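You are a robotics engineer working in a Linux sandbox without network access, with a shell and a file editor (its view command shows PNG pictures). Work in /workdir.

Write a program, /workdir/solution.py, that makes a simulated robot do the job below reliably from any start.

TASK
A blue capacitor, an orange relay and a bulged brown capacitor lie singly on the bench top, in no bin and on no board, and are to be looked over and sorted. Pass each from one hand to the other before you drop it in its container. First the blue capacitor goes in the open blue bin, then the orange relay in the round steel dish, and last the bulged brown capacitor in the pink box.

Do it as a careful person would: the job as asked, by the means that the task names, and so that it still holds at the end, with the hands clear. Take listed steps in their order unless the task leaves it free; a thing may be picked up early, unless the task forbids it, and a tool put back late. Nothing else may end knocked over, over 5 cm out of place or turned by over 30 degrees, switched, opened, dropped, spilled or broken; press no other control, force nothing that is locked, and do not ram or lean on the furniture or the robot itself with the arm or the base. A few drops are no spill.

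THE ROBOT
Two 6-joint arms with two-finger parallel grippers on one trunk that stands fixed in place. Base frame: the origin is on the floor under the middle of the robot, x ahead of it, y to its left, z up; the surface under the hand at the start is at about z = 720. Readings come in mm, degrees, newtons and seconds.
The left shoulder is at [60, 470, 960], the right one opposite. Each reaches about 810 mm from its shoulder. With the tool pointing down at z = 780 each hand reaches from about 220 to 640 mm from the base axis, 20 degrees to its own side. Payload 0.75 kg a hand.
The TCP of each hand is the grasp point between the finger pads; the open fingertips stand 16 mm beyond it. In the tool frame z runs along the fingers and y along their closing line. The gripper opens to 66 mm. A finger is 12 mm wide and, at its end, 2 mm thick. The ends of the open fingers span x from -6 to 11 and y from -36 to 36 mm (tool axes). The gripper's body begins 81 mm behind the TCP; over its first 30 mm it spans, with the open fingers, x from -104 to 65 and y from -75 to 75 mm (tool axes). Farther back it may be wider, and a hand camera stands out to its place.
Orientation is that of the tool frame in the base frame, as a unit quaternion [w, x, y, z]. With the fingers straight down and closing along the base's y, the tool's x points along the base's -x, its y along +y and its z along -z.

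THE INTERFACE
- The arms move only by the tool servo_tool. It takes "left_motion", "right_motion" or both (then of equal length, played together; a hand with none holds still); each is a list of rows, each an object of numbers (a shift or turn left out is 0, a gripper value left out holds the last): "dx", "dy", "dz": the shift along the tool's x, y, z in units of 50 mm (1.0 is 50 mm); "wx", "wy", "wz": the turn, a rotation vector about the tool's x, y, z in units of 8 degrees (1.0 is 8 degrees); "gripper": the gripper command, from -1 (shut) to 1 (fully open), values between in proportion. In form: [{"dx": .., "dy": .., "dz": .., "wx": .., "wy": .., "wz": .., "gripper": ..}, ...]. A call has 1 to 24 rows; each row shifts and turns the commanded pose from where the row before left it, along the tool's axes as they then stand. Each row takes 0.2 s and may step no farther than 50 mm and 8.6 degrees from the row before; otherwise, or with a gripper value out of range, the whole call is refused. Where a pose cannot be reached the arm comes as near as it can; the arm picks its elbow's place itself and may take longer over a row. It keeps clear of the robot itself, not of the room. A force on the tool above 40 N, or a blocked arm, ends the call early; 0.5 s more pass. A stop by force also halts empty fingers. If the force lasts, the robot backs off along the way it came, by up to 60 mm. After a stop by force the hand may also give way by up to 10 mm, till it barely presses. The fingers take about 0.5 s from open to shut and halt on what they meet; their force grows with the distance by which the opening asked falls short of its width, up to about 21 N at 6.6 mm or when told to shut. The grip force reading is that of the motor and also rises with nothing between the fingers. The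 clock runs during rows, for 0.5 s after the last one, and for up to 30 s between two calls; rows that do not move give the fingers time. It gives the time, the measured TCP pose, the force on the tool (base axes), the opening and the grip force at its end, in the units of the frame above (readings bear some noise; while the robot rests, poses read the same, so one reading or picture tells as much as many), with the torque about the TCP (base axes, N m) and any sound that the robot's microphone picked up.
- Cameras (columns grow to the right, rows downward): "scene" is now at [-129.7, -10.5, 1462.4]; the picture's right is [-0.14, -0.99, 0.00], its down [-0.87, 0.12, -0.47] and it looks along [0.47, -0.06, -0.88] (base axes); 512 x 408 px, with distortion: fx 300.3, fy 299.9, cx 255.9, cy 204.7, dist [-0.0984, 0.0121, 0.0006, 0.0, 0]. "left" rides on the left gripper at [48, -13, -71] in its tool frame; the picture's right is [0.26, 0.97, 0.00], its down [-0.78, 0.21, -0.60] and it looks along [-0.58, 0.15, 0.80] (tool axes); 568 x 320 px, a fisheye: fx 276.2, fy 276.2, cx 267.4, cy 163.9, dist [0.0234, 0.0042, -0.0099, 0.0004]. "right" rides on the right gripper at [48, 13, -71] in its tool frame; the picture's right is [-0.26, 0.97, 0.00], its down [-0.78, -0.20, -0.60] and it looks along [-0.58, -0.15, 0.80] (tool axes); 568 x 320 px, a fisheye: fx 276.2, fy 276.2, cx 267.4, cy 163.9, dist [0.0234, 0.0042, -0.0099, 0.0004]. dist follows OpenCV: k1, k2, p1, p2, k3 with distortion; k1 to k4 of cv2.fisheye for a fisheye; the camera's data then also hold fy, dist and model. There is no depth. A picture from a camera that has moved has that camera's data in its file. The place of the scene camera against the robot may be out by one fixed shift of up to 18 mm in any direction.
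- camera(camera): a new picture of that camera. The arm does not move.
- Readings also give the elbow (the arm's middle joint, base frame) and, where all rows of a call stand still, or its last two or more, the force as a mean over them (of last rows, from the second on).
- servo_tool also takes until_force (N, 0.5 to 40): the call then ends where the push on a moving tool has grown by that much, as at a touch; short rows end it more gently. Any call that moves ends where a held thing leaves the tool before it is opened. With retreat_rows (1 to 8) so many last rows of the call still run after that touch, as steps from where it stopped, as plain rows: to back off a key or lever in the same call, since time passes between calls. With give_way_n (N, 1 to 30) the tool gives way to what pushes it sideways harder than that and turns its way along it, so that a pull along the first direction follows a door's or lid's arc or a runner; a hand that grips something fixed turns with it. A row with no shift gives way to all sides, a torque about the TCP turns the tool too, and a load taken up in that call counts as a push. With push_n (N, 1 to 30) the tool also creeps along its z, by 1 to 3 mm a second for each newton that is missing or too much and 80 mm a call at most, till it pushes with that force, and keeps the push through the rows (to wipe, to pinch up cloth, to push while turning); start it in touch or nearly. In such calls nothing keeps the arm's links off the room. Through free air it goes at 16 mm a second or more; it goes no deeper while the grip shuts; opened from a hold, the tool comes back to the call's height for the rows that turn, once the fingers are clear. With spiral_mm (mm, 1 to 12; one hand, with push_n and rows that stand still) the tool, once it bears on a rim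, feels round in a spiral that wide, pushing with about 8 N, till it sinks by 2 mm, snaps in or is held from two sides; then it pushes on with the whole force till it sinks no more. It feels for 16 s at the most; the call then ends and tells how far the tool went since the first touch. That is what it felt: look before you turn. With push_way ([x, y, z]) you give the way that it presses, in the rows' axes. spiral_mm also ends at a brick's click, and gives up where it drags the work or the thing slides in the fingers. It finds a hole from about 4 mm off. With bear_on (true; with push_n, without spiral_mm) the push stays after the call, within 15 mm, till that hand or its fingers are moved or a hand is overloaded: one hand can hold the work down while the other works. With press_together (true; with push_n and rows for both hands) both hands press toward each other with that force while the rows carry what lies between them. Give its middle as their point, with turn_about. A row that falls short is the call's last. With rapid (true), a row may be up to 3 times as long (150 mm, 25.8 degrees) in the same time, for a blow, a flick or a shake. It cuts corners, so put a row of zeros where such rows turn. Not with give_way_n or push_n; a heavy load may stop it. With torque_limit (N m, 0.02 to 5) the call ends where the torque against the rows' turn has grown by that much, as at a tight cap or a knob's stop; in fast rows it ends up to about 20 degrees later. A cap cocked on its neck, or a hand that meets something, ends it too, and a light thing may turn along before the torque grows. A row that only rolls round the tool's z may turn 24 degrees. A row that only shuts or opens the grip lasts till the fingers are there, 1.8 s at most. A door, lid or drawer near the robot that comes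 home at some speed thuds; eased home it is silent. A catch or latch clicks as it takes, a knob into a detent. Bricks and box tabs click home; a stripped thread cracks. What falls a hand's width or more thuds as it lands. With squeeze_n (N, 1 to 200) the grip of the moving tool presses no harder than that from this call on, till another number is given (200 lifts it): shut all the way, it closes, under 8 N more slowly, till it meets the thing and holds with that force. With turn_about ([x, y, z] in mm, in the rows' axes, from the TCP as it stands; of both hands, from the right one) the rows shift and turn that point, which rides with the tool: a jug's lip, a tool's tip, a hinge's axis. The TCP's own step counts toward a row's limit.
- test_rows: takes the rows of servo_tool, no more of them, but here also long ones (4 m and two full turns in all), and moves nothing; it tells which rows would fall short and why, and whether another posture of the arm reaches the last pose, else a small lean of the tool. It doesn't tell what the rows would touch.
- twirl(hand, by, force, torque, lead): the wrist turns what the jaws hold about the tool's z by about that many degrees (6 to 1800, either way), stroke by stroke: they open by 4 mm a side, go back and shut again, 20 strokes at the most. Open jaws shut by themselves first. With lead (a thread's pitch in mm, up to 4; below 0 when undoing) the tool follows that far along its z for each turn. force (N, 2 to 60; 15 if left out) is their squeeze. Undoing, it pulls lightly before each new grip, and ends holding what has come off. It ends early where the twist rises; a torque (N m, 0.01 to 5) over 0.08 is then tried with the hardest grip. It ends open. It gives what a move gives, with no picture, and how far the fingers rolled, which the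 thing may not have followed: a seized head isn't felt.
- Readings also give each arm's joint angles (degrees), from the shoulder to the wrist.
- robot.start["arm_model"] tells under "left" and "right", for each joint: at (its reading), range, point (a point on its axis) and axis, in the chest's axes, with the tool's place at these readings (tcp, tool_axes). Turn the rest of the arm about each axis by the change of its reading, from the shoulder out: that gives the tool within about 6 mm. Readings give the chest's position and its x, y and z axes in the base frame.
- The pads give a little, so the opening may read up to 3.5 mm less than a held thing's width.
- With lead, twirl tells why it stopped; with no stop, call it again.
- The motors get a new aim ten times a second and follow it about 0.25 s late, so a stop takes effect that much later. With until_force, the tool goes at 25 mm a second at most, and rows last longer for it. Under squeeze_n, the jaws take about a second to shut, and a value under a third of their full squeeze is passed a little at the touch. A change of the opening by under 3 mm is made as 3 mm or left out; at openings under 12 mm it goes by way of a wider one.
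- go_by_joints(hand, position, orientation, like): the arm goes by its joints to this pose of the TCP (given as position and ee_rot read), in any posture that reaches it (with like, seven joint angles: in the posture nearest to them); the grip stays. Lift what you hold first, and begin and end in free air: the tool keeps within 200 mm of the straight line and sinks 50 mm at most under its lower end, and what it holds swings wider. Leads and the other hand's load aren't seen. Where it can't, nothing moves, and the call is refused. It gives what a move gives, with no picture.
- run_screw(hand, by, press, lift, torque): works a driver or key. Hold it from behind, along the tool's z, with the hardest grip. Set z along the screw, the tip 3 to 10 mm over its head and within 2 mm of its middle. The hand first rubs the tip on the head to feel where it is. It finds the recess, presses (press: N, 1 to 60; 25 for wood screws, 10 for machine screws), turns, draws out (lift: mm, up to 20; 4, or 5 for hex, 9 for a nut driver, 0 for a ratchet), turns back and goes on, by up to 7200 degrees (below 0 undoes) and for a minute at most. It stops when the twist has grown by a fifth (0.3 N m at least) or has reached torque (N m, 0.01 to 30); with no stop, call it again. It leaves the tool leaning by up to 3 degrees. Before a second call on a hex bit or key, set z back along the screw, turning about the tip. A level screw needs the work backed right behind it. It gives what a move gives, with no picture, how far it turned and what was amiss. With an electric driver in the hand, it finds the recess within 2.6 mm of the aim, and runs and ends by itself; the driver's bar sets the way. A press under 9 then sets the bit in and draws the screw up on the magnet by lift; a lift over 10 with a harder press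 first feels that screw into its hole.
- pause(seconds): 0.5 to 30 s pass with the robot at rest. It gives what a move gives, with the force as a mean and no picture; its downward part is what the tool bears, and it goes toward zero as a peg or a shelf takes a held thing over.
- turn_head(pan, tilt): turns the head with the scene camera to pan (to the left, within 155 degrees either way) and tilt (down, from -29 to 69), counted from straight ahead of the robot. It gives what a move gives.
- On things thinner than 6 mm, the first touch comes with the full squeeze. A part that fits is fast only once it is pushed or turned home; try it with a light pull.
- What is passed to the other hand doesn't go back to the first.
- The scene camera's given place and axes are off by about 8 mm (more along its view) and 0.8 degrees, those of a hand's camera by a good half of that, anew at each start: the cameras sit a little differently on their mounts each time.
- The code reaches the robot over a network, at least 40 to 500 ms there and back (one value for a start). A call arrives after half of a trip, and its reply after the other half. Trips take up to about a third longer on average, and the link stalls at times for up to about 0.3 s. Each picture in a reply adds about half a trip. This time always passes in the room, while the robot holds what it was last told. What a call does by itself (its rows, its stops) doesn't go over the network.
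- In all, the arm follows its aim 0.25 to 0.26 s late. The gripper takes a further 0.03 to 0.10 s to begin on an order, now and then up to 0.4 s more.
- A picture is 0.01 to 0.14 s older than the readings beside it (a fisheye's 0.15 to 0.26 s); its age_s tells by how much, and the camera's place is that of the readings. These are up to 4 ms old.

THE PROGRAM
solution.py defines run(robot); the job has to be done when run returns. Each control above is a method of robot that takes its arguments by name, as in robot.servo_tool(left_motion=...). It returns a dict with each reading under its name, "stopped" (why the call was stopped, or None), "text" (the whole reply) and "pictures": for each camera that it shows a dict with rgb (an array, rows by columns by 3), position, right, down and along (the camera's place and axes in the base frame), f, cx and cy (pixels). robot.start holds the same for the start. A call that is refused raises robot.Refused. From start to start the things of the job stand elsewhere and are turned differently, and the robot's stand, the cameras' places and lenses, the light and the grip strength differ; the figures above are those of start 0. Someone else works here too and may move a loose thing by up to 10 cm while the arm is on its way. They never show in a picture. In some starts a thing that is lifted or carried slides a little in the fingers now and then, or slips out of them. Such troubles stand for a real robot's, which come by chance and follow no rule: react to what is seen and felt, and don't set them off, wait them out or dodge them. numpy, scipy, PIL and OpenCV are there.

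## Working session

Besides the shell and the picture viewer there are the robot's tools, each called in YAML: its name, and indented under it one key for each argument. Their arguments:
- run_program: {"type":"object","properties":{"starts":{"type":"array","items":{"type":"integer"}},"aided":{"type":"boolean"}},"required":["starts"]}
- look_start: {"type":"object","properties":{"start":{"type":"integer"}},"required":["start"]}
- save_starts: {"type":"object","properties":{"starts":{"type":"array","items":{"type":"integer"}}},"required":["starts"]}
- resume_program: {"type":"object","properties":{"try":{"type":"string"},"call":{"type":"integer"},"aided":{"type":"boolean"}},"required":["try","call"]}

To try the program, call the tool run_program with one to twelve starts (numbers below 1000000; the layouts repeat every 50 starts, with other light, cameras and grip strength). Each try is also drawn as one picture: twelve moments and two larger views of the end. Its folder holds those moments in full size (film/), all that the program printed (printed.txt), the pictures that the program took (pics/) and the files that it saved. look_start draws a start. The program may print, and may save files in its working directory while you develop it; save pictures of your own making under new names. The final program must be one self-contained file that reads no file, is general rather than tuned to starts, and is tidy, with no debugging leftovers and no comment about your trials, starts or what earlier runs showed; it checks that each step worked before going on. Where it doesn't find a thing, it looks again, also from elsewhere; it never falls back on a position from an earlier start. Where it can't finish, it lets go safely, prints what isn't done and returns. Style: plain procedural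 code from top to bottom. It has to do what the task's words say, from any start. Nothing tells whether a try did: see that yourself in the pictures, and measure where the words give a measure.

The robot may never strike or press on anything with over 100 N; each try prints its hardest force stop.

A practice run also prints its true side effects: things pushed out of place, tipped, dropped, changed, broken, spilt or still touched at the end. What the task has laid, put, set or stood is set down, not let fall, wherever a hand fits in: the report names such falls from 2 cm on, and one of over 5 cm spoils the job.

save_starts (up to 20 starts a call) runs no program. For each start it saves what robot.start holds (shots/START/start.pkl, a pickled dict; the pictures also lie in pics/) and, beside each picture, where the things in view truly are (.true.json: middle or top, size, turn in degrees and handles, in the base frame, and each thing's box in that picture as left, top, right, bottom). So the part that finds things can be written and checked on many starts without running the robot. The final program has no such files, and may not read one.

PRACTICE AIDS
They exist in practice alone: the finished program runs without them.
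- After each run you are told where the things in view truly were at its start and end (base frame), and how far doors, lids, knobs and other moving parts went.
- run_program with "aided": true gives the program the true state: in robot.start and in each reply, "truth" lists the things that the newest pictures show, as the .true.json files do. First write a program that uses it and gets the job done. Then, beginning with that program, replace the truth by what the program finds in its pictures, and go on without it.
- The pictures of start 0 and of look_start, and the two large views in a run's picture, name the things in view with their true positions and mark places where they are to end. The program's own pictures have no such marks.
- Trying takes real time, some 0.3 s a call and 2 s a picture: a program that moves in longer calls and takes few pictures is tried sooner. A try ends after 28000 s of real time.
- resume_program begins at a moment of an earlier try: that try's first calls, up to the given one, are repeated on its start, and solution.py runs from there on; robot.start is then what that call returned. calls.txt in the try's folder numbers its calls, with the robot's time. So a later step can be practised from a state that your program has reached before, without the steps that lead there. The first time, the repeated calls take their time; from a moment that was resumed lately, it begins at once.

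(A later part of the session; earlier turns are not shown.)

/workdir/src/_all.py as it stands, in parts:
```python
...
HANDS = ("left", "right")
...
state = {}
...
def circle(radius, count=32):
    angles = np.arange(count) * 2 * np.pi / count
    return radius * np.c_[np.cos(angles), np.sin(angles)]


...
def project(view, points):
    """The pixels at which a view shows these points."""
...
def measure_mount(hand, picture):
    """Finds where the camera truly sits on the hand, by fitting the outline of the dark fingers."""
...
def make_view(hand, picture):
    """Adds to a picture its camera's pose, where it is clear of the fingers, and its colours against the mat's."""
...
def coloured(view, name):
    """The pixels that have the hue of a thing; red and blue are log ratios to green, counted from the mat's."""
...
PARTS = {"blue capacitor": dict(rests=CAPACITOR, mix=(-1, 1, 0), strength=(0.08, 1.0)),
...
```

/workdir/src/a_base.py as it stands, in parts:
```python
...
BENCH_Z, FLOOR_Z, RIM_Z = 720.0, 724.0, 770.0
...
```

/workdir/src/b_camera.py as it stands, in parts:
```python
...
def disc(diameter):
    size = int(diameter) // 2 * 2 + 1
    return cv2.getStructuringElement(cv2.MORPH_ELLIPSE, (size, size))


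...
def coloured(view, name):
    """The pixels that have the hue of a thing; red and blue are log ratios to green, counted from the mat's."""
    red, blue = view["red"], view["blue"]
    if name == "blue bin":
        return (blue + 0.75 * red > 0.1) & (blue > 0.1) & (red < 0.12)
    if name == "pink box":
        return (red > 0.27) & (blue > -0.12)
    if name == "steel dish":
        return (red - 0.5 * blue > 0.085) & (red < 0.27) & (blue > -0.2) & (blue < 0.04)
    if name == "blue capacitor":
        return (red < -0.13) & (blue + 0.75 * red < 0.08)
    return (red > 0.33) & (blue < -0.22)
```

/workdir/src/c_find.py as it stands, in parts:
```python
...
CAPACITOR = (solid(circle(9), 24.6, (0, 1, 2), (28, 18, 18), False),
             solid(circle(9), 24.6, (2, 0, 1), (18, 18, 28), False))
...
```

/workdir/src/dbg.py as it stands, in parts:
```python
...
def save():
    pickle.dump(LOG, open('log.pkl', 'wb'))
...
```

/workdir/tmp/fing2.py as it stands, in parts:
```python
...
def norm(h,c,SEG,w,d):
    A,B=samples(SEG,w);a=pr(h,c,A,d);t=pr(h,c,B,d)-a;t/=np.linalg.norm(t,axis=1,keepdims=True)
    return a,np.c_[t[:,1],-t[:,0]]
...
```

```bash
         "orange relay": dict(rests=RELAY, mix=(1, 0, -1.24), strength=(0.65, 3.0)),
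         "brown capacitor": dict(rests=CAPACITOR, mix=(1, 0, -1.24), strength=(0.1, 0.65))}
WAYS = circle(1, 36)


def patches(view, name, distance):
    """The patches with a part's hue: each one's convex outline, and an image that is about 1 on it."""
    strength = view["light"] @ np.float32(PARTS[name]["mix"])
    seeds = cv2.morphologyEx(np.uint8(coloured(view, name) & (strength > 0.06)), cv2.MORPH_OPEN, disc(3))
    scale = view["f"] / distance
    count, labels = cv2.connectedComponents(cv2.morphologyEx(seeds, cv2.MORPH_CLOSE, disc(9 * scale)))
    for label in range(1, count):
        core = seeds * (labels == label)
        if 40 < core.sum() / scale ** 2 < 2000:
            level = np.percentile(strength[core > 0], 60)
            body = cv2.findNonZero(cv2.dilate(core, disc(5)) * (strength > 0.4 * level))
            yield dict(hull=cv2.convexHull(body)[:, 0].astype(float), level=level,
                       image=np.clip(strength / level, -0.5, 1))


def corner_pixels(view, part):
    return project(view, part["place"] + part["shape"]["corners"] @ part["axes"].T)


def changed(part, change):
    return dict(part, place=part["place"] + change[:3], axes=turn(np.radians(change[3:])) @ part["axes"])


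def hull_misfit(view, part, hull):
    """How much farther the part's silhouette reaches than a patch does, in each direction."""
    return (corner_pixels(view, part) @ WAYS.T).max(0) - (hull @ WAYS.T).max(0)


def outline(view, part):
    """Points round what a view shows of a part's coloured faces, in its own frame, and the way out at each."""
    shape = part["shape"]
    eye = part["axes"].T @ (view["eye"] - part["place"])
    shown = (((eye - shape["middles"]) * shape["middles"]).sum(1) > 0) & shape["coloured"]
    points = []
    for (start, end), (one, other) in zip(shape["edges"], shape["faces"]):
        if shown[one] != shown[other]:
            count = max(1, round(np.linalg.norm(end - start) / 1.5))
            for share in (np.arange(count) + 0.5) / count:
                point = start + share * (end - start)
                inward = shape["middles"][one if shown[one] else other] - point
                points.append((point, point + 0.01 * (end - start), point + 0.01 * inward))
    points = np.reshape(points, (-1, 3, 3))
    pixels, ahead, inside = np.moveaxis(project(view, part["place"] + points @ part["axes"].T), 1, 0)
    outward = unit(ahead - pixels)[:, ::-1] * [1, -1]
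    return points[:, 0], -outward * np.sign(((inside - pixels) * outward).sum(1))[:, None]


def fit_part(view, part, patch, doubt):
    """Moves a part onto a patch, then onto the edges there; doubt is how far it may be off (mm, degrees)."""
    doubt = np.array(doubt, float)
    change = least_squares(lambda c: np.r_[hull_misfit(view, changed(part, c), patch["hull"]), 3 * c / doubt],
                           np.zeros(6), x_scale=doubt).x

    def pixels(c):
        moved = changed(part, c)
        return project(view, moved["place"] + points @ moved["axes"].T)

    for reach in (3, 2):
        points, outward = outline(view, changed(part, change))
        edge, found = nearest_edges(patch["image"], pixels(change), outward, reach, 0.12)
        change = least_squares(lambda c: np.r_[((pixels(c) - edge) * outward).sum(1)[found], 2 * c / doubt],
                               change, loss="cauchy", f_scale=0.35 * reach, x_scale=doubt).x
    fitted = changed(part, change)
    close = found & (np.abs(((pixels(change) - edge) * outward).sum(1)) < 1.5)
    misfit = np.sqrt(np.mean(hull_misfit(view, fitted, patch["hull"]) ** 2))
    return dict(fitted, share=close.sum() / max(1, len(close)),
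                misfit=misfit * np.linalg.norm(fitted["place"] - view["eye"]) / view["f"])


def fit_resting(view, shape, patch, floor):
    """Fits a part that rests on a level in one way, at whichever turn suits the patch."""
    middle = (patch["hull"].min(0) + patch["hull"].max(0)) / 2
    place = on_level(view, middle, floor + shape["size"][2] / 2)

    def width_misfit(part):
        misfit = hull_misfit(view, part, patch["hull"])
        return np.linalg.norm(misfit + np.roll(misfit, len(WAYS) // 2))

    turns = [dict(shape=shape, place=place, axes=turn(yaw * UP)) for yaw in np.radians(np.arange(0, 180, 10))]
    return fit_part(view, min(turns, key=width_misfit), patch, (10, 10, 6, 0.1, 0.1, 20))


def on_mat(view, place):
    """Whether the mat lies round a place, as it doesn't round the parts on a circuit board."""
    pixels = project(view, at_height(place, BENCH_Z) + np.c_[circle(30), np.zeros(32)])
    return sample(view["mat"], pixels, "constant").sum() > 0.4 * sample(view["clear"], pixels, "constant").sum()


def find_part(view, name):
    """The likeliest sight of a part that rests on the mat or in a container, or None."""
    known = state["parts"].get(name)
    least, most = PARTS[name]["strength"]
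    sights = []
    for patch in patches(view, name, view["eye"][2] - BENCH_Z):
        place = on_level(view, patch["hull"].mean(0), BENCH_Z + 9)
        if place is None or not least < patch["level"] < most:
            continue
        within = container_at(place)
        if not within and not (on_mat(view, place) and np.all((place[:2] > WORK_AREA[0]) & (place[:2] < WORK_AREA[1]))):
            continue
        for rank, shape in enumerate(PARTS[name]["rests"]):
            sight = fit_resting(view, shape, patch, FLOOR_Z if within else BENCH_Z)
            away = apart(sight["place"], known["place"]) if known else 0
            sight.update(level=patch["level"], score=sight["share"] - sight["misfit"] / 4 - 0.25 * (rank > 0) - away / 500)
            if sight["misfit"] < 3.5:
                sights.append(sight)
    return max(sights, key=lambda sight: sight["score"], default=None)


def find_held(view, name, expected):
    """A part in the other hand, close to where it is expected, or None."""
    distance = np.linalg.norm(expected["place"] - view["eye"])
    pixel = project(view, expected["place"])
    sights = [fit_part(view, expected, patch, (10, 10, 10, 4, 4, 8)) for patch in patches(view, name, distance)
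              if np.linalg.norm(patch["hull"].mean(0) - pixel) < 35 * view["f"] / distance]
    sights = [sight for sight in sights
              if sight["misfit"] < 3.5 and np.linalg.norm(sight["place"] - expected["place"]) < 35]
    return min(sights, key=lambda sight: sight["misfit"], default=None)


def note_things(view):
    """Remembers all that a view shows, and gives their names."""
    names = []
    for kind, finder, things in (("containers", find_container, CONTAINERS), ("parts", find_part, PARTS)):
        for name in things:
            sight = finder(view, name)
            if sight:
                state[kind][name] = sight
                names.append(name)
    return names
E
cat > src/d_job.py <<'E'


# ---------------------------------------------------------------- looking round

def pose_over(hand, place, z):
    """A pose above a place with the camera on the shoulder's side, or None out of reach."""
    toward = place - state["shoulder"][hand]
    axes = leaned_to_reach(hand, [at_height(place, z)], facing(np.arctan2(toward[1], toward[0])))
    return None if axes is None else (at_height(place, z), axes)


def viewpoints(hand, place):
    """Poses to look from: above the place where a thing was last seen, then all over this hand's side."""
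    side = SIDE[hand]
    poses = [] if place is None else [pose_over(hand, place, z) for z in (TRAVEL_Z + 20, SURVEY_Z)]
    poses += [(np.array([x, side * y, SURVEY_Z]), facing(-side * np.radians(angle)))
              for x, y, angle in ((250, 110, 0), (330, 200, 90), (250, -20, 0), (400, 100, 0), (250, 330, 0), (280, 40, 90))]
    return [pose for pose in poses if pose and reachable(hand, *pose)]


def search(name, hands):
    """Looks from one place after another until a thing is seen."""
    known = {**state["parts"], **state["containers"]}.get(name)
    for hand in hands:
        park(OTHER[hand])
        for pose in viewpoints(hand, known and known["place"]):
            travel(hand, *pose)
            if name in note_things(look(hand)):
                return True
    return False


# ---------------------------------------------------------------- picking up

def hand_points(width):
    """Points on the fingers, the camera and the front of the gripper's body, in the tool frame."""
    camera = level_grid((30.0, -25.0), (69.0, 26.0), 12.5, -58.0)
    bar = level_grid((-30.0, -75.0), (31.0, 76.0), 15, -81.0)
    mount = level_grid((-104.0, -30.0), (-30.0, 31.0), 15, -81.0)
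    return np.vstack([points.reshape(-1, 3) for points in (finger_points(width), camera, bar, mount)])


def room_round(points, name):
    """The least gap from these points to the containers, the other parts and the robot's own platform."""
    gaps = [np.hypot(np.maximum(points[:, 0] - PLATFORM[0], 0), np.maximum(points[:, 2] - PLATFORM[1], 0)) - 2]
    for container in state["containers"]:
        gaps.append(np.hypot(outside_rim(container, points) + 5, np.maximum(points[:, 2] - RIM_Z + 5, 0)) - 5)
    for other, part in state["parts"].items():
        if other != name:
            gaps.append(np.linalg.norm(points - part["place"], axis=1) - 17)
    return np.min(gaps)


def grasp_pose(part, grasp):
    """The fingertips' pose for a grasp: past the part's middle and just off what it rests on."""
    level = part["axes"] @ facing(grasp["quarter"] * np.pi / 2)
    axes = level @ turn([0, grasp["tilt"], 0])
    depth = min(part["shape"]["size"][2] / 2 - 2.5 - 5 * abs(np.sin(grasp["tilt"])), 7)
    tip = part["place"] + axes[:, 2] * depth / np.cos(grasp["tilt"])
    return at_height(tip, max(tip[2], BENCH_Z - 8)), axes


def choose_grasp(hand, name):
    """The grasp within reach that best keeps clear of everything else, or None."""
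    part = state["parts"][name]
    grasps = []
    for quarter in range(4):
        width = part["shape"]["size"][1 - quarter % 2]
        for tilt in np.radians(np.arange(-30, 31, 6)):
            tip, axes = grasp_pose(part, dict(quarter=quarter, tilt=tilt))
            if not (reachable(hand, tip, axes) and reachable(hand, tip - 100 * axes[:, 2], axes)):
                continue
            for spare in (18, 11):
                points = tip + (hand_points(width + spare) - TIP) @ axes.T
                room = min(room_round(points - back * axes[:, 2], name) for back in (0, 25))
                cost = 9 * abs(tilt) + 3 * (quarter % 2) + 0.4 * (18 - spare) - min(room, 14)
                cost += 0.5 * abs(posture(hand, tip, axes)[5])
                if room > -2:
                    grasps.append(dict(quarter=quarter, tilt=tilt, width=width, spare=spare, room=room, cost=cost))
    return min(grasps, key=lambda grasp: grasp["cost"], default=None)


def same_way_round(sight, part):
    """A sight with its axes turned half round, if that brings them nearer to a part's."""
    flipped = sight["axes"][:, 0] @ part["axes"][:, 0] < 0
    return dict(sight, axes=sight["axes"] @ turn(np.pi * UP) if flipped else sight["axes"])


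def hover(hand, name):
    """Hangs the hand over a part, lined up for a grasp that a look from there bears out; gives that grasp."""
    for _ in range(6):
        grasp = choose_grasp(hand, name)
        if grasp is None:
            return None
        tip, axes = grasp_pose(state["parts"][name], grasp)
        travel(hand, tip - 75 * axes[:, 2], axes)
        if name not in note_things(look(hand)):
            if not search(name, [hand]):
                return None
            continue
        grasp = choose_grasp(hand, name)
        if grasp:
            new_tip, new_axes = grasp_pose(state["parts"][name], grasp)
            if apart(new_tip, tip) < 15 and np.linalg.norm(turn_between(axes, new_axes)) < np.radians(15):
                return grasp
    return None


def descend(hand, name, grasp):
    """Lowers the open fingers round a part in steps, looking at each whether it is still where it was."""
    part = state["parts"][name]
    for height, leeway in ((55, 12), (22, 9), (0, 6)):
        tip, axes = grasp_pose(part, grasp)
        if not settle(hand, tip - height * axes[:, 2], axes, stride=15.0, tries=3):
            return False
        sight = find_part(look(hand), name)
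        if sight is None:
            return False
        sight = state["parts"][name] = same_way_round(sight, part)
        twist = np.linalg.norm(turn_between(part["axes"], sight["axes"]))
        if sight["shape"] is not part["shape"] or apart(sight["place"], part["place"]) > leeway or twist > np.radians(20):
            return False
        part = sight
    tip, axes = grasp_pose(part, grasp)
    return np.linalg.norm(tool_pose(hand)[0] - tip) < 2.5 or settle(hand, tip, axes, stride=10.0, tries=2)


def note_held(hand, part):
    """Remembers how a part sits in the fingers that have just shut on it."""
    tip, axes = tool_pose(hand)
    state["held"] = dict(part, place=axes.T @ (part["place"] - tip) * [1, 0, 1], axes=axes.T @ part["axes"])


def held_part(hand):
    tip, axes = tool_pose(hand)
    held = state["held"]
    return dict(held, place=tip + axes @ held["place"], axes=axes @ held["axes"])


def pick(hand, name):
    """Picks a part up; gives the grasp, or None."""
    park(OTHER[hand])
    for _ in range(4):
        grip(hand, WIDE)
        grasp = hover(hand, name)
        if grasp is None:
            return None
        grip(hand, grasp["width"] + grasp["spare"])
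        if descend(hand, name, grasp):
            grip(hand, 0)
            if holding(hand) and abs(opening(hand) + 1.5 - grasp["width"]) < 7:
                note_held(hand, state["parts"][name])
                rise(hand)
                return grasp if holding(hand) else None
            grip(hand, grasp["width"] + grasp["spare"])
        rise(hand)
    return None


# ---------------------------------------------------------------- passing

def passing_axes(giver, tilt, swivel):
    """The two hands' axes face to face, dipping a little, with the fingers crossed and the taker's camera below."""
    frames = []
    for hand in (giver, OTHER[giver]):
        along = turn([SIDE[hand] * np.radians(12), 0, 0]) @ [0, -SIDE[hand], 0]
        closing = -SIDE[hand] * UP if hand == giver else [SIDE[hand], 0, 0]
        frames.append(turn(swivel * UP) @ tool_axes(along, np.array(closing)))
    return frames[0] @ turn([0, tilt, 0]), frames[1]


def free_spot(name, near):
    """A place on the mat, close to this one, that is well away from the containers and the other parts."""
    spots = (near + level_grid((-40.0, -80.0), (61.0, 81.0), 20, 0.0)).reshape(-1, 3)
    spots = [spot for spot in spots if container_at(spot) is None] or [near]
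    return max(spots, key=lambda spot: min(room_round(spot[None], name), 60) - 0.3 * apart(spot, near))


def hand_over(giver, name, grasp):
    """Passes the held part to the other hand, which feels its way in by its camera."""
    taker = OTHER[giver]
    middle = at_height(free_spot(name, MIDDLE), PASSING_Z)
    for swivel in np.radians([0, 10, -10, 20, -20, 30, -30]):
        giver_axes, axes = passing_axes(giver, grasp["tilt"], swivel)
        if reachable(giver, middle, giver_axes) and all(reachable(taker, middle - back * axes[:, 2], axes) for back in (0, 120)):
            break
    else:
        return False
    grip(taker, WIDE)
    move(taker, middle - 150 * axes[:, 2] + 40 * UP, axes)
    move(giver, middle + 25 * UP, giver_axes)
    if not (holding(giver) and settle(giver, middle, giver_axes, within=5)):
        return False
    for _ in range(3):
        part = reach_in(taker, name, axes)
        if part:
            grip(taker, 0)
            width = np.abs(axes[:, 1] @ part["axes"]) @ part["shape"]["size"]
            if holding(taker) and abs(opening(taker) + 1.5 - width) < 8:
                note_held(taker, part)
                grip(giver, WIDE)
                draw_back(giver)
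                return True
            grip(taker, WIDE)
        draw_back(taker)
        if not holding(giver):
            break
    return False


def reach_in(taker, name, axes):
    """Brings the open fingers round the part in the other hand; gives that part as last seen, or None."""
    part = held_part(OTHER[taker])
    for back in (80, 40, 15):
        if not (settle(taker, part["place"] - back * axes[:, 2], axes, within=3) and holding(OTHER[taker])):
            return None
        part = find_held(look(taker), name, part)
        if part is None:
            return None
    arrived = settle(taker, part["place"] + 7 * axes[:, 2], axes, stride=12.0, tries=3)
    return part if arrived and holding(OTHER[taker]) else None


def draw_back(hand):
    tip, axes = tool_pose(hand)
    move(hand, tip - 80 * axes[:, 2], axes)


# ---------------------------------------------------------------- putting down

def placing_pose(hand, place, floor):
    """The pose that holds the part just above a floor, with the fingers centred over this place at rim height."""
    toward = place - state["shoulder"][hand]
    level = facing(np.arctan2(toward[1], toward[0]))
    axes = leaned_to_reach(hand, [at_height(place, z) for z in (floor + 8, TRAVEL_Z)], level, most=24)
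    if axes is None:
        return None
    below = 0.0
    if state["held"]:
        held = state["held"]
        below = np.abs((axes @ held["axes"])[2]) @ held["shape"]["size"] / 2 - (axes @ held["place"])[2]
    tip_z = floor + 7 + max(below, 0)
    return at_height(place, RIM_Z - 10) + axes[:, 2] * (tip_z - RIM_Z + 10) / axes[2, 2], axes


def release(hand, name, tip, axes):
    """Lowers the held part to a pose, opens the fingers just enough and draws them out."""
    arrived = settle(hand, tip, axes, within=2, stride=12.0, tries=2)
    if holding(hand):
        state["parts"][name] = held_part(hand)
        if arrived or tool_pose(hand)[0][2] < tip[2] + 10:
            grip(hand, opening(hand) + 10)
            rise(hand)
            grip(hand, WIDE)
            state["held"] = None
            return True
    rise(hand)
    return False


def put_in(hand, name, container):
    """Carries the held part over its container, looks until it is centred there, and sets it in."""
    park(OTHER[hand])
    height = 110
    for _ in range(10):
        place = state["containers"][container]["place"]
        pose = placing_pose(hand, place, FLOOR_Z)
        if pose is None or not holding(hand):
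            return False
        tip, axes = pose
        travel(hand, tip - height * axes[:, 2], axes)
        settle(hand, tip - height * axes[:, 2], axes, within=2.5)
        if container not in note_things(look(hand)):
            height = 110
            if not (holding(hand) and search(container, [hand])):
                return False
            continue
        shift = apart(state["containers"][container]["place"], place)
        if height == 110 or shift > 6:
            height = 52 if shift < 25 else 110
            continue
        pose = placing_pose(hand, state["containers"][container]["place"], FLOOR_Z)
        if pose and holding(hand):
            settle(hand, pose[0] - height * pose[1][:, 2], pose[1], within=2)
            if release(hand, name, *pose):
                return True
        height = 110
    return False


def set_down(hand, name):
    """Lays the held part on a free spot of the mat that both hands can reach."""
    park(OTHER[hand])
    travel(hand, *viewpoints(hand, None)[0])
    note_things(look(hand))
    pose = placing_pose(hand, free_spot(name, MIDDLE), BENCH_Z - 3)
    if pose:
        tip, axes = pose
        travel(hand, tip - 60 * axes[:, 2], axes)
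        release(hand, name, tip, axes)


# ---------------------------------------------------------------- the job

def choose_taker(name, container):
    """The hand that is to put a part in: the nearer one, unless only the other way round works."""
    place = state["containers"][container]["place"]
    hands = sorted(HANDS, key=lambda hand: apart(place, state["shoulder"][hand]))
    hands = [hand for hand in hands if placing_pose(hand, place, FLOOR_Z)]
    return next((hand for hand in hands if choose_grasp(OTHER[hand], name)), hands[0] if hands else None)


def sort_part(name, container):
    """Passes a part from hand to hand and into its container; tells whether it was seen to lie there."""
    taker, passed = None, False
    for attempt in range(8):
        if attempt or name not in state["parts"]:
            if not search(name, [taker, OTHER[taker]] if taker else HANDS):
                return False
        if passed and container_at(state["parts"][name]["place"]) == container:
            return True
        if container not in state["containers"] and not search(container, HANDS):
            return False
        taker = taker if passed else choose_taker(name, container)
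        if taker is None:
            return False
        giver = OTHER[taker]
        if choose_grasp(taker, name) and (passed or not choose_grasp(giver, name)):
            # Once passed, the part stays with the second hand. Before that, this hand
            # only brings it within the first one's reach.
            carried = pick(taker, name) and passed
        else:
            grasp = pick(giver, name)
            carried = grasp and hand_over(giver, name, grasp)
            passed = passed or carried
        if carried:
            put_in(taker, name, container)
        for hand in HANDS:
            if state["held"] and holding(hand):
                set_down(hand, name)
        state["held"] = None
        for hand in HANDS:
            if opening(hand) < WIDE - 5:
                rise(hand)
                grip(hand, WIDE)
    return False


def begin(robot):
    start = robot.start
    state.update(robot=robot, reading=start, held=None, parts={}, containers={}, mount={}, mat={},
                 aim={}, sag={}, shoulder={})
    for hand in HANDS:
        state["shoulder"][hand] = np.add(start["chest position"], start["arm_model"][hand]["point"][1])
        state["aim"][hand] = tool_pose(hand)
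        state["sag"][hand] = JOINT_SAG.copy()
        measure_mount(hand, start["pictures"][hand])
    for hand in HANDS:
        park(hand)
    for hand in HANDS:
        park(OTHER[hand])
        travel(hand, *viewpoints(hand, None)[0])
        note_things(look(hand))


def run(robot):
    begin(robot)
    jobs = list(JOBS)
    while jobs and sort_part(*jobs[0]):
        print("The %s is in the %s." % jobs.pop(0))
    for job in jobs:
        print("Not done: the %s is not known to be in the %s." % job)
    for hand in HANDS:
        park(hand)
E
python - <<'E'
import re
s=open('/workdir/src/a_base.py').read()
s=s.replace("""TRAVEL_Z, SURVEY_Z = 825.0, 935.0
""","""TRAVEL_Z, PASSING_Z, SURVEY_Z = 825.0, 870.0, 935.0
MIDDLE = np.array([335.0, 0.0, BENCH_Z + 10])    # where both hands reach well
PLATFORM = (180.0, 833.0)                        # the front and the top of the robot's own base
""")
open('/workdir/src/a_base.py','w').write(s)
E
cat > src/z_debug.py <<'E'


# ---- practice only
import pickle, time, traceback, functools
np.set_printoptions(precision=1, suppress=True, linewidth=170)
LOG = []
STACK = []
def _tap(robot):
    class Tap:
        start = robot.start
        Refused = robot.Refused
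        def __getattr__(self, name):
            f = getattr(robot, name)
            def g(**k):
                if len(LOG) > 2500: raise RuntimeError('too many calls')
                try:
                    r = f(**k)
                except robot.Refused as e:
                    print('REFUSED', name, STACK, str(e)[:150]); raise
                LOG.append(dict(call=name, args=k, reply=r, reading=state.get('reading'), stack=list(STACK), mount=dict(state.get('mount', {})),
                                mat=dict(state.get('mat', {})), parts={n: {k: v for k, v in p.items()} for n, p in state.get('parts', {}).items()},
                                containers=dict(state.get('containers', {})), held=state.get('held')))
                if r.get('stopped'): print('STOP', ncalls(), STACK, r['stopped'][:110])
                return r
            return g
    LOG.append(dict(call='start', reply=robot.start))
    return Tap()
def ncalls(): return sum(e['call'] not in ('note', 'start') for e in LOG)
def _wrap(name, loud):
    f = globals()[name]
    def g(*a, **k):
        STACK.append(name)
        try:
            r = f(*a, **k)
        finally:
            STACK.pop()
        LOG.append(dict(call='note', name=name, args=[x for x in a if not (isinstance(x, dict) and 'rgb' in x)], result=r, stack=list(STACK)))
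        if loud and not r: print('FAILED', name, [x for x in a if isinstance(x, str)], ncalls())
        return r
    globals()[name] = g
for _n in ('search', 'hover', 'descend', 'pick', 'hand_over', 'reach_in', 'release', 'put_in', 'settle', 'move', 'find_held'): _wrap(_n, True)
for _n in ('set_down', 'park', 'find_part', 'find_container', 'choose_grasp', 'sort_part'): _wrap(_n, False)
_run = run
def run(robot):
    try:
        _run(_tap(robot))
    except Exception:
        traceback.print_exc()
    finally:
        print('calls', ncalls(), 't', state['reading']['t'])
        pickle.dump(LOG, open('log.pkl', 'wb'))
E
cat > build.sh <<'E'
#!/bin/sh
cd /workdir
cat src/a_base.py src/b_camera.py src/c_find.py src/d_job.py > src/_all.py
if [ "$1" = debug ]; then cat src/_all.py src/z_debug.py > solution.py; else cp src/_all.py solution.py; fi
python -m py_compile solution.py
E
chmod +x build.sh; ./build.sh debug
cat > tmp/f1.py <<'E'
import pickle,json,time,sys,numpy as np
exec(open('/workdir/src/_all.py').read())
np.set_printoptions(precision=1,suppress=True,linewidth=190)
TN={'blue bin':'blue parts bin','pink box':'pink antistatic box','brown capacitor':'bulged brown capacitor'}
for s in range(int(sys.argv[1]),int(sys.argv[2])):
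    st=pickle.load(open(f'/workdir/shots/{s}/start.pkl','rb'))
    T={t['name']:t for t in json.load(open(f'/workdir/shots/{s}/pics/000_scene.true.json'))['things']}
    state.update(reading=st,held=None,parts={},containers={},mount={},mat={})
    for h in HANDS:
        state['parts']={};state['containers']={}
        measure_mount(h,st['pictures'][h]); t0=time.time()
        try: v=make_view(h,st['pictures'][h])
        except Exception as e: print(s,h,'nomat'); continue
        names=note_things(v); o=[]
        for n in names:
            k={**state['parts'],**state['containers']}[n]; t=T.get(TN.get(n,n))
            if t is None: continue
            d=k['place'][:2]-t['centre'][:2]
            o.append(f"{n[:2]+n.split()[1][0]} {d.round().astype(int)} "+(f"{k['score']:.2f}/{k['seen']:.2f}" if 'seen' in k else f"L{k['level']:.2f} s{k['share']:.2f} m{k['misfit']:.1f}"))
        print(s,h[0],'%.2f'%state['mount'][h]['share'],'%.1fs'%(time.time()-t0),' | '.join(o))
E
python tmp/f1.py 0 14
```

```text
0 l 0.97 0.7s blb [9 5] 0.65/0.68 | pib [-4  6] 0.43/0.44 | orr [2 3] L1.36 s1.00 m2.2
0 r 0.95 0.6s std [  1 -11] 0.78/0.84 | pib [ 10 -10] 0.57/0.61
1 l 0.98 0.5s blb [-13   6] 0.40/0.43 | std [-6  5] 0.83/0.94
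1 r 1.00 0.7s blb [-15 -10] 0.54/0.56 | std [-18  -9] 0.52/0.57 | pib [-20  -6] 0.92/0.98 | blc [-19  -5] L0.22 s0.77 m3.3 | orr [-17  -6] L1.35 s1.00 m1.6
2 l 0.92 0.6s std [-11  15] 0.64/0.70
2 r 0.94 1.1s blb [-9 -7] 0.47/0.51 | std [-13  -3] 0.39/0.43 | pib [-12  -1] 0.85/0.88 | blc [-12  -2] L0.26 s0.58 m2.6 | orr [-9  1] L1.42 s1.00 m1.0
3 l 1.00 1.0s blb [ 1 -8] 0.76/0.78 | pib [  4 -15] 0.43/0.44 | blc [ 4 -5] L0.16 s0.34 m3.3 | orr [  0 -10] L0.93 s1.00 m1.9
3 r 1.00 0.7s blb [  1 -22] 0.47/0.49 | std [ -3 -15] 0.69/0.81 | pib [ -6 -11] 0.94/0.99 | blc [ -7 -10] L0.25 s0.81 m3.0 | orr [ -3 -12] L1.30 s0.98 m1.7
4 l 0.98 0.6s blb [-2 -7] 0.83/0.86 | pib [  3 -12] 0.66/0.68 | blc [-10   3] L0.19 s0.92 m3.5 | orr [ 0 -9] L1.15 s1.00 m2.0
4 r 0.97 0.7s blb [48 39] 0.30/0.34 | std [4 2] 0.35/0.46
5 l 0.98 0.6s blb [-3 -1] 0.49/0.50 | std [1 0] 0.69/0.69
5 r 1.00 0.7s pib [10 -1] 0.95/0.98 | blc [ 8 -1] L0.26 s0.66 m2.5 | orr [14  3] L1.43 s1.00 m1.5
6 l 1.00 0.7s blb [-7  2] 0.80/0.83 | pib [2 2] 0.69/0.72 | orr [-4  0] L1.25 s1.00 m2.1
6 r 0.97 0.6s pib [6 0] 0.93/0.96 | orr [13 12] L1.51 s0.86 m1.0
7 l 0.98 0.6s blb [-2 -4] 0.51/0.53 | pib [29  9] 0.39/0.43 | orr [15 -4] L1.07 s1.00 m1.9
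7 r 0.94 0.8s blb [-40  36] 0.53/0.55 | pib [-7 31] 0.92/0.99 | blc [-28  17] L0.24 s0.71 m3.4 | orr [-23  28] L1.32 s1.00 m1.7
8 l 0.97 0.6s blb [-7  5] 0.57/0.59 | std [-1 10] 0.94/0.98
8 r 0.89 0.7s blb [ 9 53] 0.53/0.62 | std [-27  16] 0.76/0.82 | pib [-40  26] 0.93/0.98 | blc [-28  24] L0.23 s0.40 m2.8 | orr [-29  26] L1.39 s1.00 m1.5
9 l 0.95 0.6s blb [22 36] 0.66/0.79 | std [ 4 35] 0.74/0.83 | pib [-10  67] 0.50/0.61 | orr [ 9 40] L1.27 s0.50 m2.2
9 r 0.92 0.7s blb [34 20] 0.32/0.36 | std [2 9] 0.91/0.97 | pib [-20  13] 0.68/0.70
10 l 0.97 0.7s blb [ -6 -16] 0.92/0.94 | std [228  42] 0.61/0.86 | pib [  4 -23] 0.57/0.60 | orr [ -2 -18] L1.25 s0.99 m2.4
10 r 0.97 0.6s std [-6 16] 0.80/0.88 | pib [-12  13] 0.82/0.84
11 l 0.92 0.5s std [ 5 -5] 0.53/0.55
11 r 0.98 0.7s pib [-1  8] 0.94/0.98
12 l 0.98 0.6s blb [-19 -41] 0.53/0.56 | std [  6 -34] 0.51/0.59
12 r 0.95 0.6s std [4 6] 0.71/0.79 | pib [9 3] 0.68/0.71
13 l 0.92 0.6s blb [-23   2] 0.77/0.80 | std [-22   5] 0.47/0.49 | pib [-18   3] 0.80/0.87 | orr [-22   1] L1.17 s0.99 m2.3
13 r 0.92 0.6s blb [ 27 -48] 0.31/0.44 | std [  4 -13] 0.66/0.71 | pib [ 10 -13] 0.82/0.84
```

```bash
cd /workdir; cat > tmp/crop.py <<'E'
import numpy as np,cv2
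def crop(v,name,P,sight=None,R=30,S=150,txt=''):
    u=project(v,np.array(P,float)); d=np.linalg.norm(P-v['eye']); r=R*v['f']/d; k=S/(2*r)
    M=np.array([[k,0,S/2-k*u[0]],[0,k,S/2-k*u[1]]])
    im=cv2.warpAffine(v['rgb'],M,(S,S),flags=cv2.INTER_CUBIC); im2=im.copy()
    m=cv2.warpAffine(np.uint8(coloured(v,name)),M,(S,S),flags=cv2.INTER_NEAREST)
    cv2.drawContours(im2,cv2.findContours(m,cv2.RETR_LIST,cv2.CHAIN_APPROX_NONE)[0],-1,(255,0,255),1)
    for p in patches(v,name,d if v['eye'][2]-P[2]<60 else v['eye'][2]-720):
        cv2.polylines(im2,[np.int32(p['hull']@M[:,:2].T+M[:,2])],True,(255,255,0),1)
        if np.linalg.norm(p['hull'].mean(0)-u)<r: txt+=' L%.2f'%p['level']
    if sight:
        pts,_=outline(v,sight)
        for q in project(v,sight['place']+pts@sight['axes'].T)@M[:,:2].T+M[:,2]: cv2.circle(im2,tuple(np.int32(q)),1,(255,0,0),-1)
        txt+=' m%.1f s%.1f'%(sight['misfit'],sight['share'])
    o=np.hstack([im,im2]); cv2.putText(o,txt,(2,11),0,.4,(255,255,255),1); return o
def sheet(ims,out,cols=5):
    from PIL import Image
    while len(ims)%cols: ims.append(np.zeros_like(ims[0]))
    Image.fromarray(np.vstack([np.hstack(ims[i:i+cols]) for i in range(0,len(ims),cols)])).save(out)
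E
cat > tmp/f2.py <<'E'
import pickle,json,time,sys,numpy as np
exec(open('/workdir/src/_all.py').read()); exec(open('/workdir/tmp/crop.py').read())
TN={'blue bin':'blue parts bin','pink box':'pink antistatic box','brown capacitor':'bulged brown capacitor'}
out={n:[] for n in PARTS}
for s in range(30):
    st=pickle.load(open(f'/workdir/shots/{s}/start.pkl','rb'))
    T={t['name']:t for t in json.load(open(f'/workdir/shots/{s}/pics/000_scene.true.json'))['things']}
    state.update(reading=st,held=None,parts={},containers={},mount={},mat={})
    for h in HANDS:
        measure_mount(h,st['pictures'][h]); v=make_view(h,st['pictures'][h])
        for n in PARTS:
            t=T.get(TN.get(n,n))
            if t is None: continue
            P=np.array(t['centre']); u=project(v,P)
            if 15<u[0]<550 and 15<u[1]<300 and v['clear'][int(u[1]),int(u[0])] and len(out[n])<(15 if n!='orange relay' else 5):
                k=find_part(v,n); out[n].append(crop(v,n,k['place'] if k else P,k,R=36,txt=f'{s}{h[0]}'))
sheet(sum(out.values(),[]),'/workdir/tmp/a.png')
E
python tmp/f2.py
```

```text
(no output)
```

View /workdir/tmp/a.png

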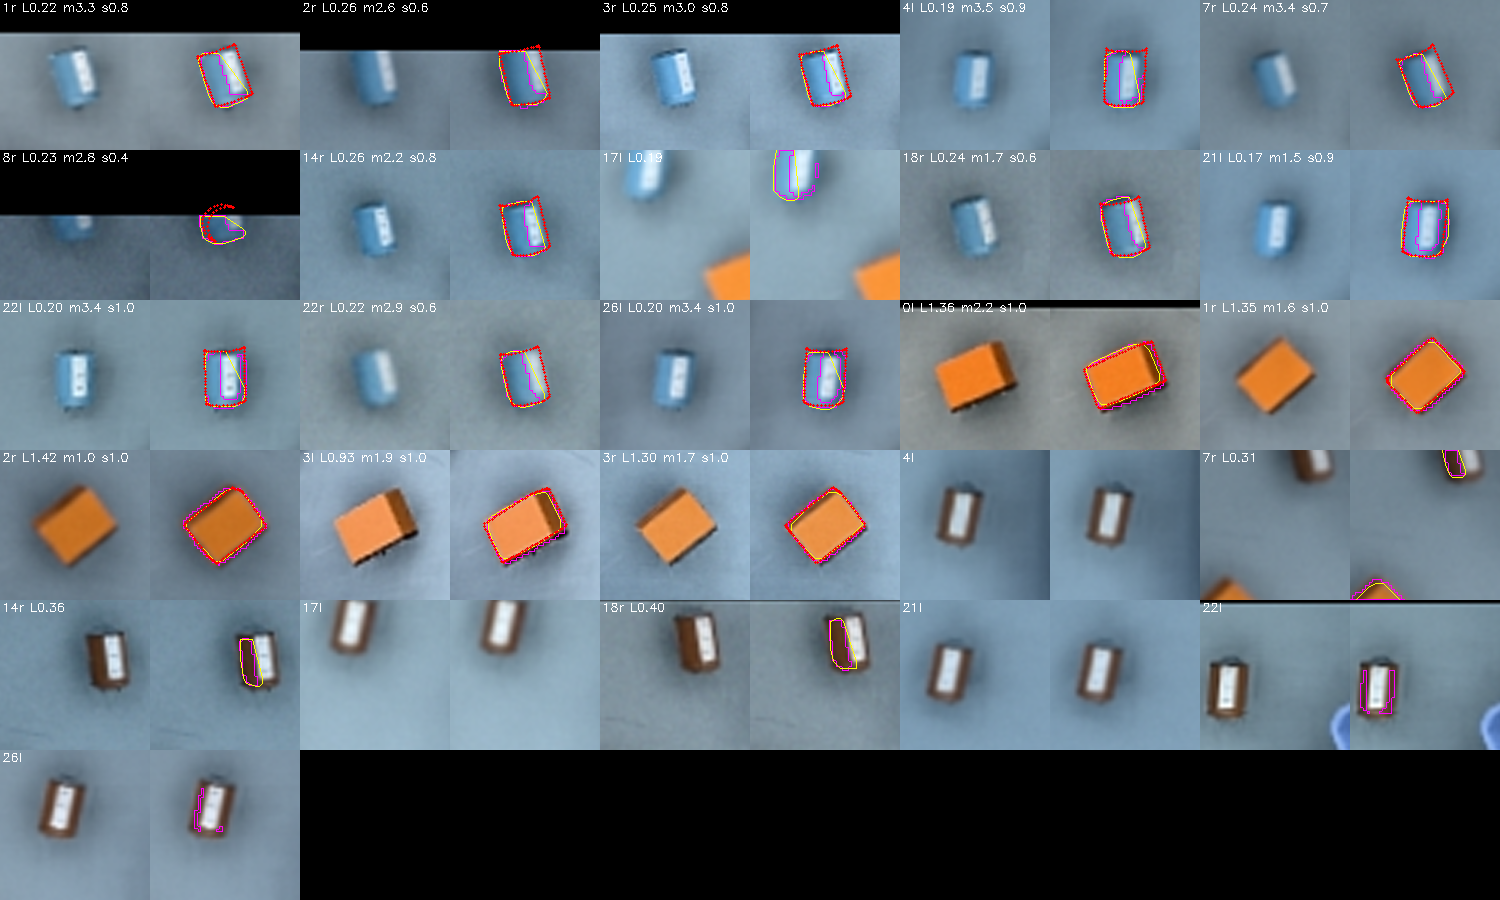

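```bash
cd /workdir; python - <<'E'
s=open('src/b_camera.py').read()
s=s.replace("""    return (red > 0.33) & (blue < -0.22)
""","""    if name == "stripe":
        return (red > 0.05) & (red < 0.3) & (blue > -0.25) & (blue < 0.05) & (view["light"][..., 1] > 0.85)
    least = 0.33 if name == "orange relay" else 0.2
    return (red > least) & (blue < -0.5 * least) & (blue > -3 * red)
""")
open('src/b_camera.py','w').write(s)
s=open('src/c_find.py').read()
a=s.index('def patches'); b=s.index('def corner_pixels')
s=s[:a]+'''def patches(view, name, distance, striped=False):
    """The patches with a part's hue, and with its white stripe if that is to count.

    Each has a convex outline, the strength of its colour and an image that is about 1 on it.
    """
    strength = view["light"] @ np.float32(PARTS[name]["mix"])
    seeds = cv2.morphologyEx(np.uint8(coloured(view, name) & (strength > 0.06)), cv2.MORPH_OPEN, np.ones((2, 2)))
    scale = view["f"] / distance
    count, labels, stats, _ = cv2.connectedComponentsWithStats(cv2.morphologyEx(seeds, cv2.MORPH_CLOSE, disc(11 * scale)))
    for label in range(1, count):
        if not 25 < stats[label, cv2.CC_STAT_AREA] / scale ** 2 < 2000:
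            continue
        core = seeds * (labels == label)
        level = np.percentile(strength[core > 0], 60)
        image = np.clip(strength / level, -0.5, 1)
        near = cv2.dilate(core, disc(5))
        if striped:
            stripe = cv2.dilate(cv2.dilate(core, disc(18 * scale)) * coloured(view, "stripe"), disc(3))
            image = np.maximum(image, stripe * np.clip((view["light"][..., 0] - view["light"][..., 1]) / 0.15, 0, 1))
            image = cv2.morphologyEx(image, cv2.MORPH_CLOSE, disc(2 + 2 * scale))
            near |= stripe
        body = cv2.findNonZero(near * (image > 0.3))
        yield dict(hull=cv2.convexHull(body)[:, 0].astype(float), level=level, image=image)


'''+s[b:]
s=s.replace('patches(view, name, view["eye"][2] - BENCH_Z):','patches(view, name, view["eye"][2] - BENCH_Z, PARTS[name]["rests"] is CAPACITOR):')
open('src/c_find.py','w').write(s)
s=open('tmp/crop.py').read()
s=s.replace("v['eye'][2]-720):","v['eye'][2]-720, v['eye'][2]-P[2]>=60 and 'cap' in name):")
open('tmp/crop.py','w').write(s)
E
./build.sh debug; python tmp/f2.py
```

```text
(no output)
```

View /workdir/tmp/a.png

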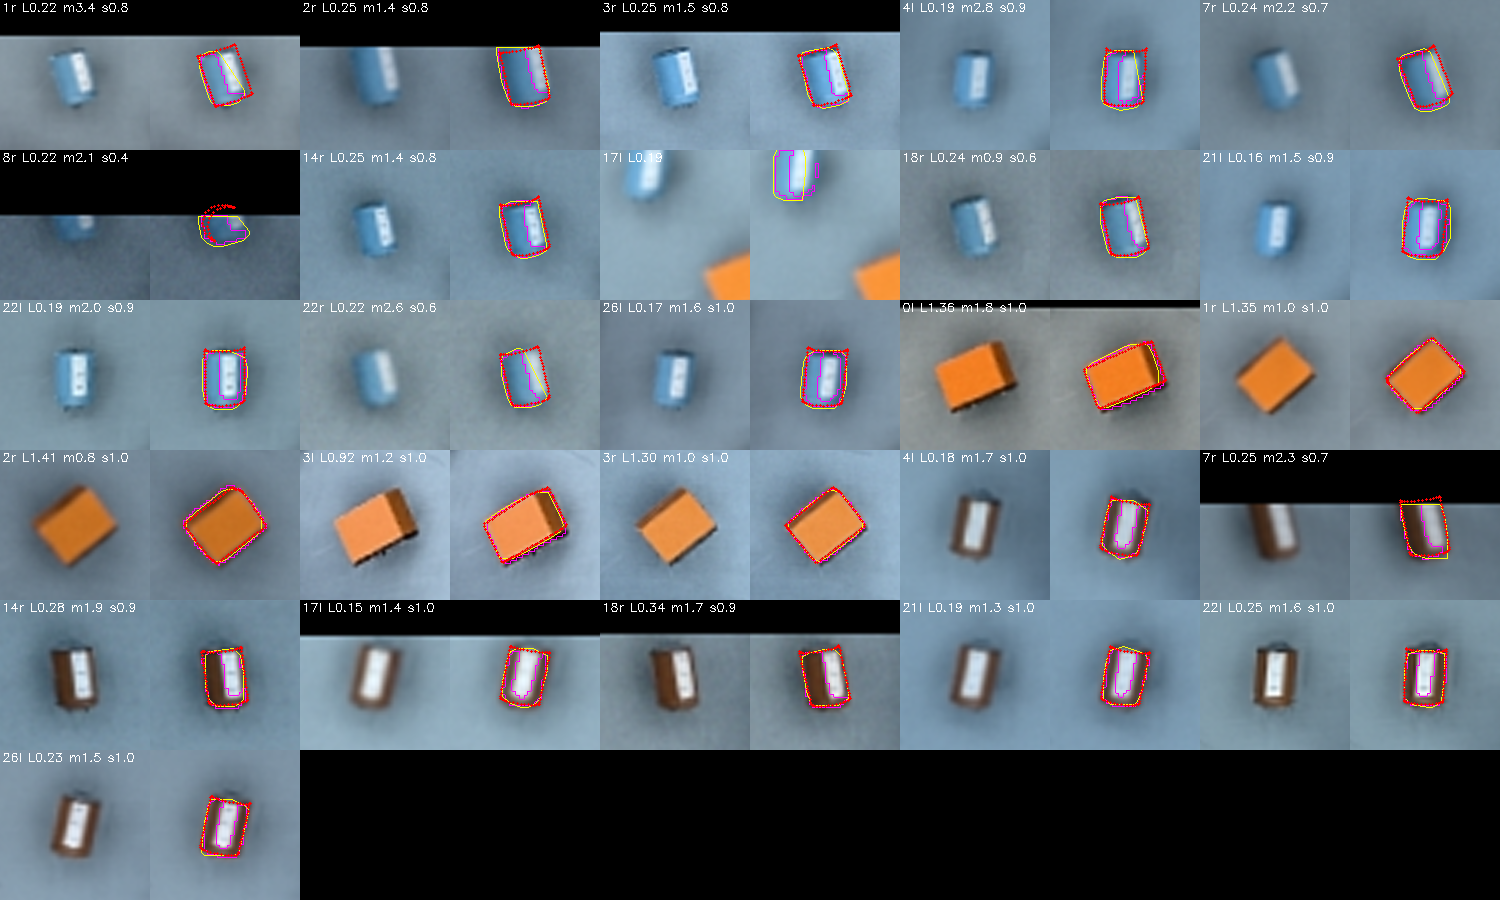

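```bash
cd /workdir; python - <<'E'
s=open('src/b_camera.py').read()
s=s.replace("""    if name == "stripe":
        return (red > 0.05) & (red < 0.3) & (blue > -0.25) & (blue < 0.05) & (view["light"][..., 1] > 0.85)
""","")
open('src/b_camera.py','w').write(s)
s=open('src/c_find.py').read()
a=s.index('            stripe = cv2.dilate'); b=s.index('        body = cv2.findNonZero')
s=s[:a]+'''            near = cv2.dilate(core, disc(18 * scale)) * ((near > 0) | (view["red"] < 0.22))
            pale = view["light"][..., 0] / np.percentile(view["light"][..., 0][near > 0], 60)
            image = np.maximum(image, np.clip((pale - 1.15) / 0.25, 0, 1)) * near
            image = cv2.morphologyEx(image, cv2.MORPH_CLOSE, disc(2 + 2 * scale))
'''+s[b:]
s=s.replace('''        body = cv2.findNonZero(near * (image > 0.3))
''','''        pieces = cv2.connectedComponents(near * (image > 0.3))[1]
        body = cv2.findNonZero(np.uint8(np.isin(pieces, pieces[core > 0]) & (pieces > 0)))
''')
open('src/c_find.py','w').write(s)
E
./build.sh debug; python tmp/f2.py
```

```text
(no output)
```

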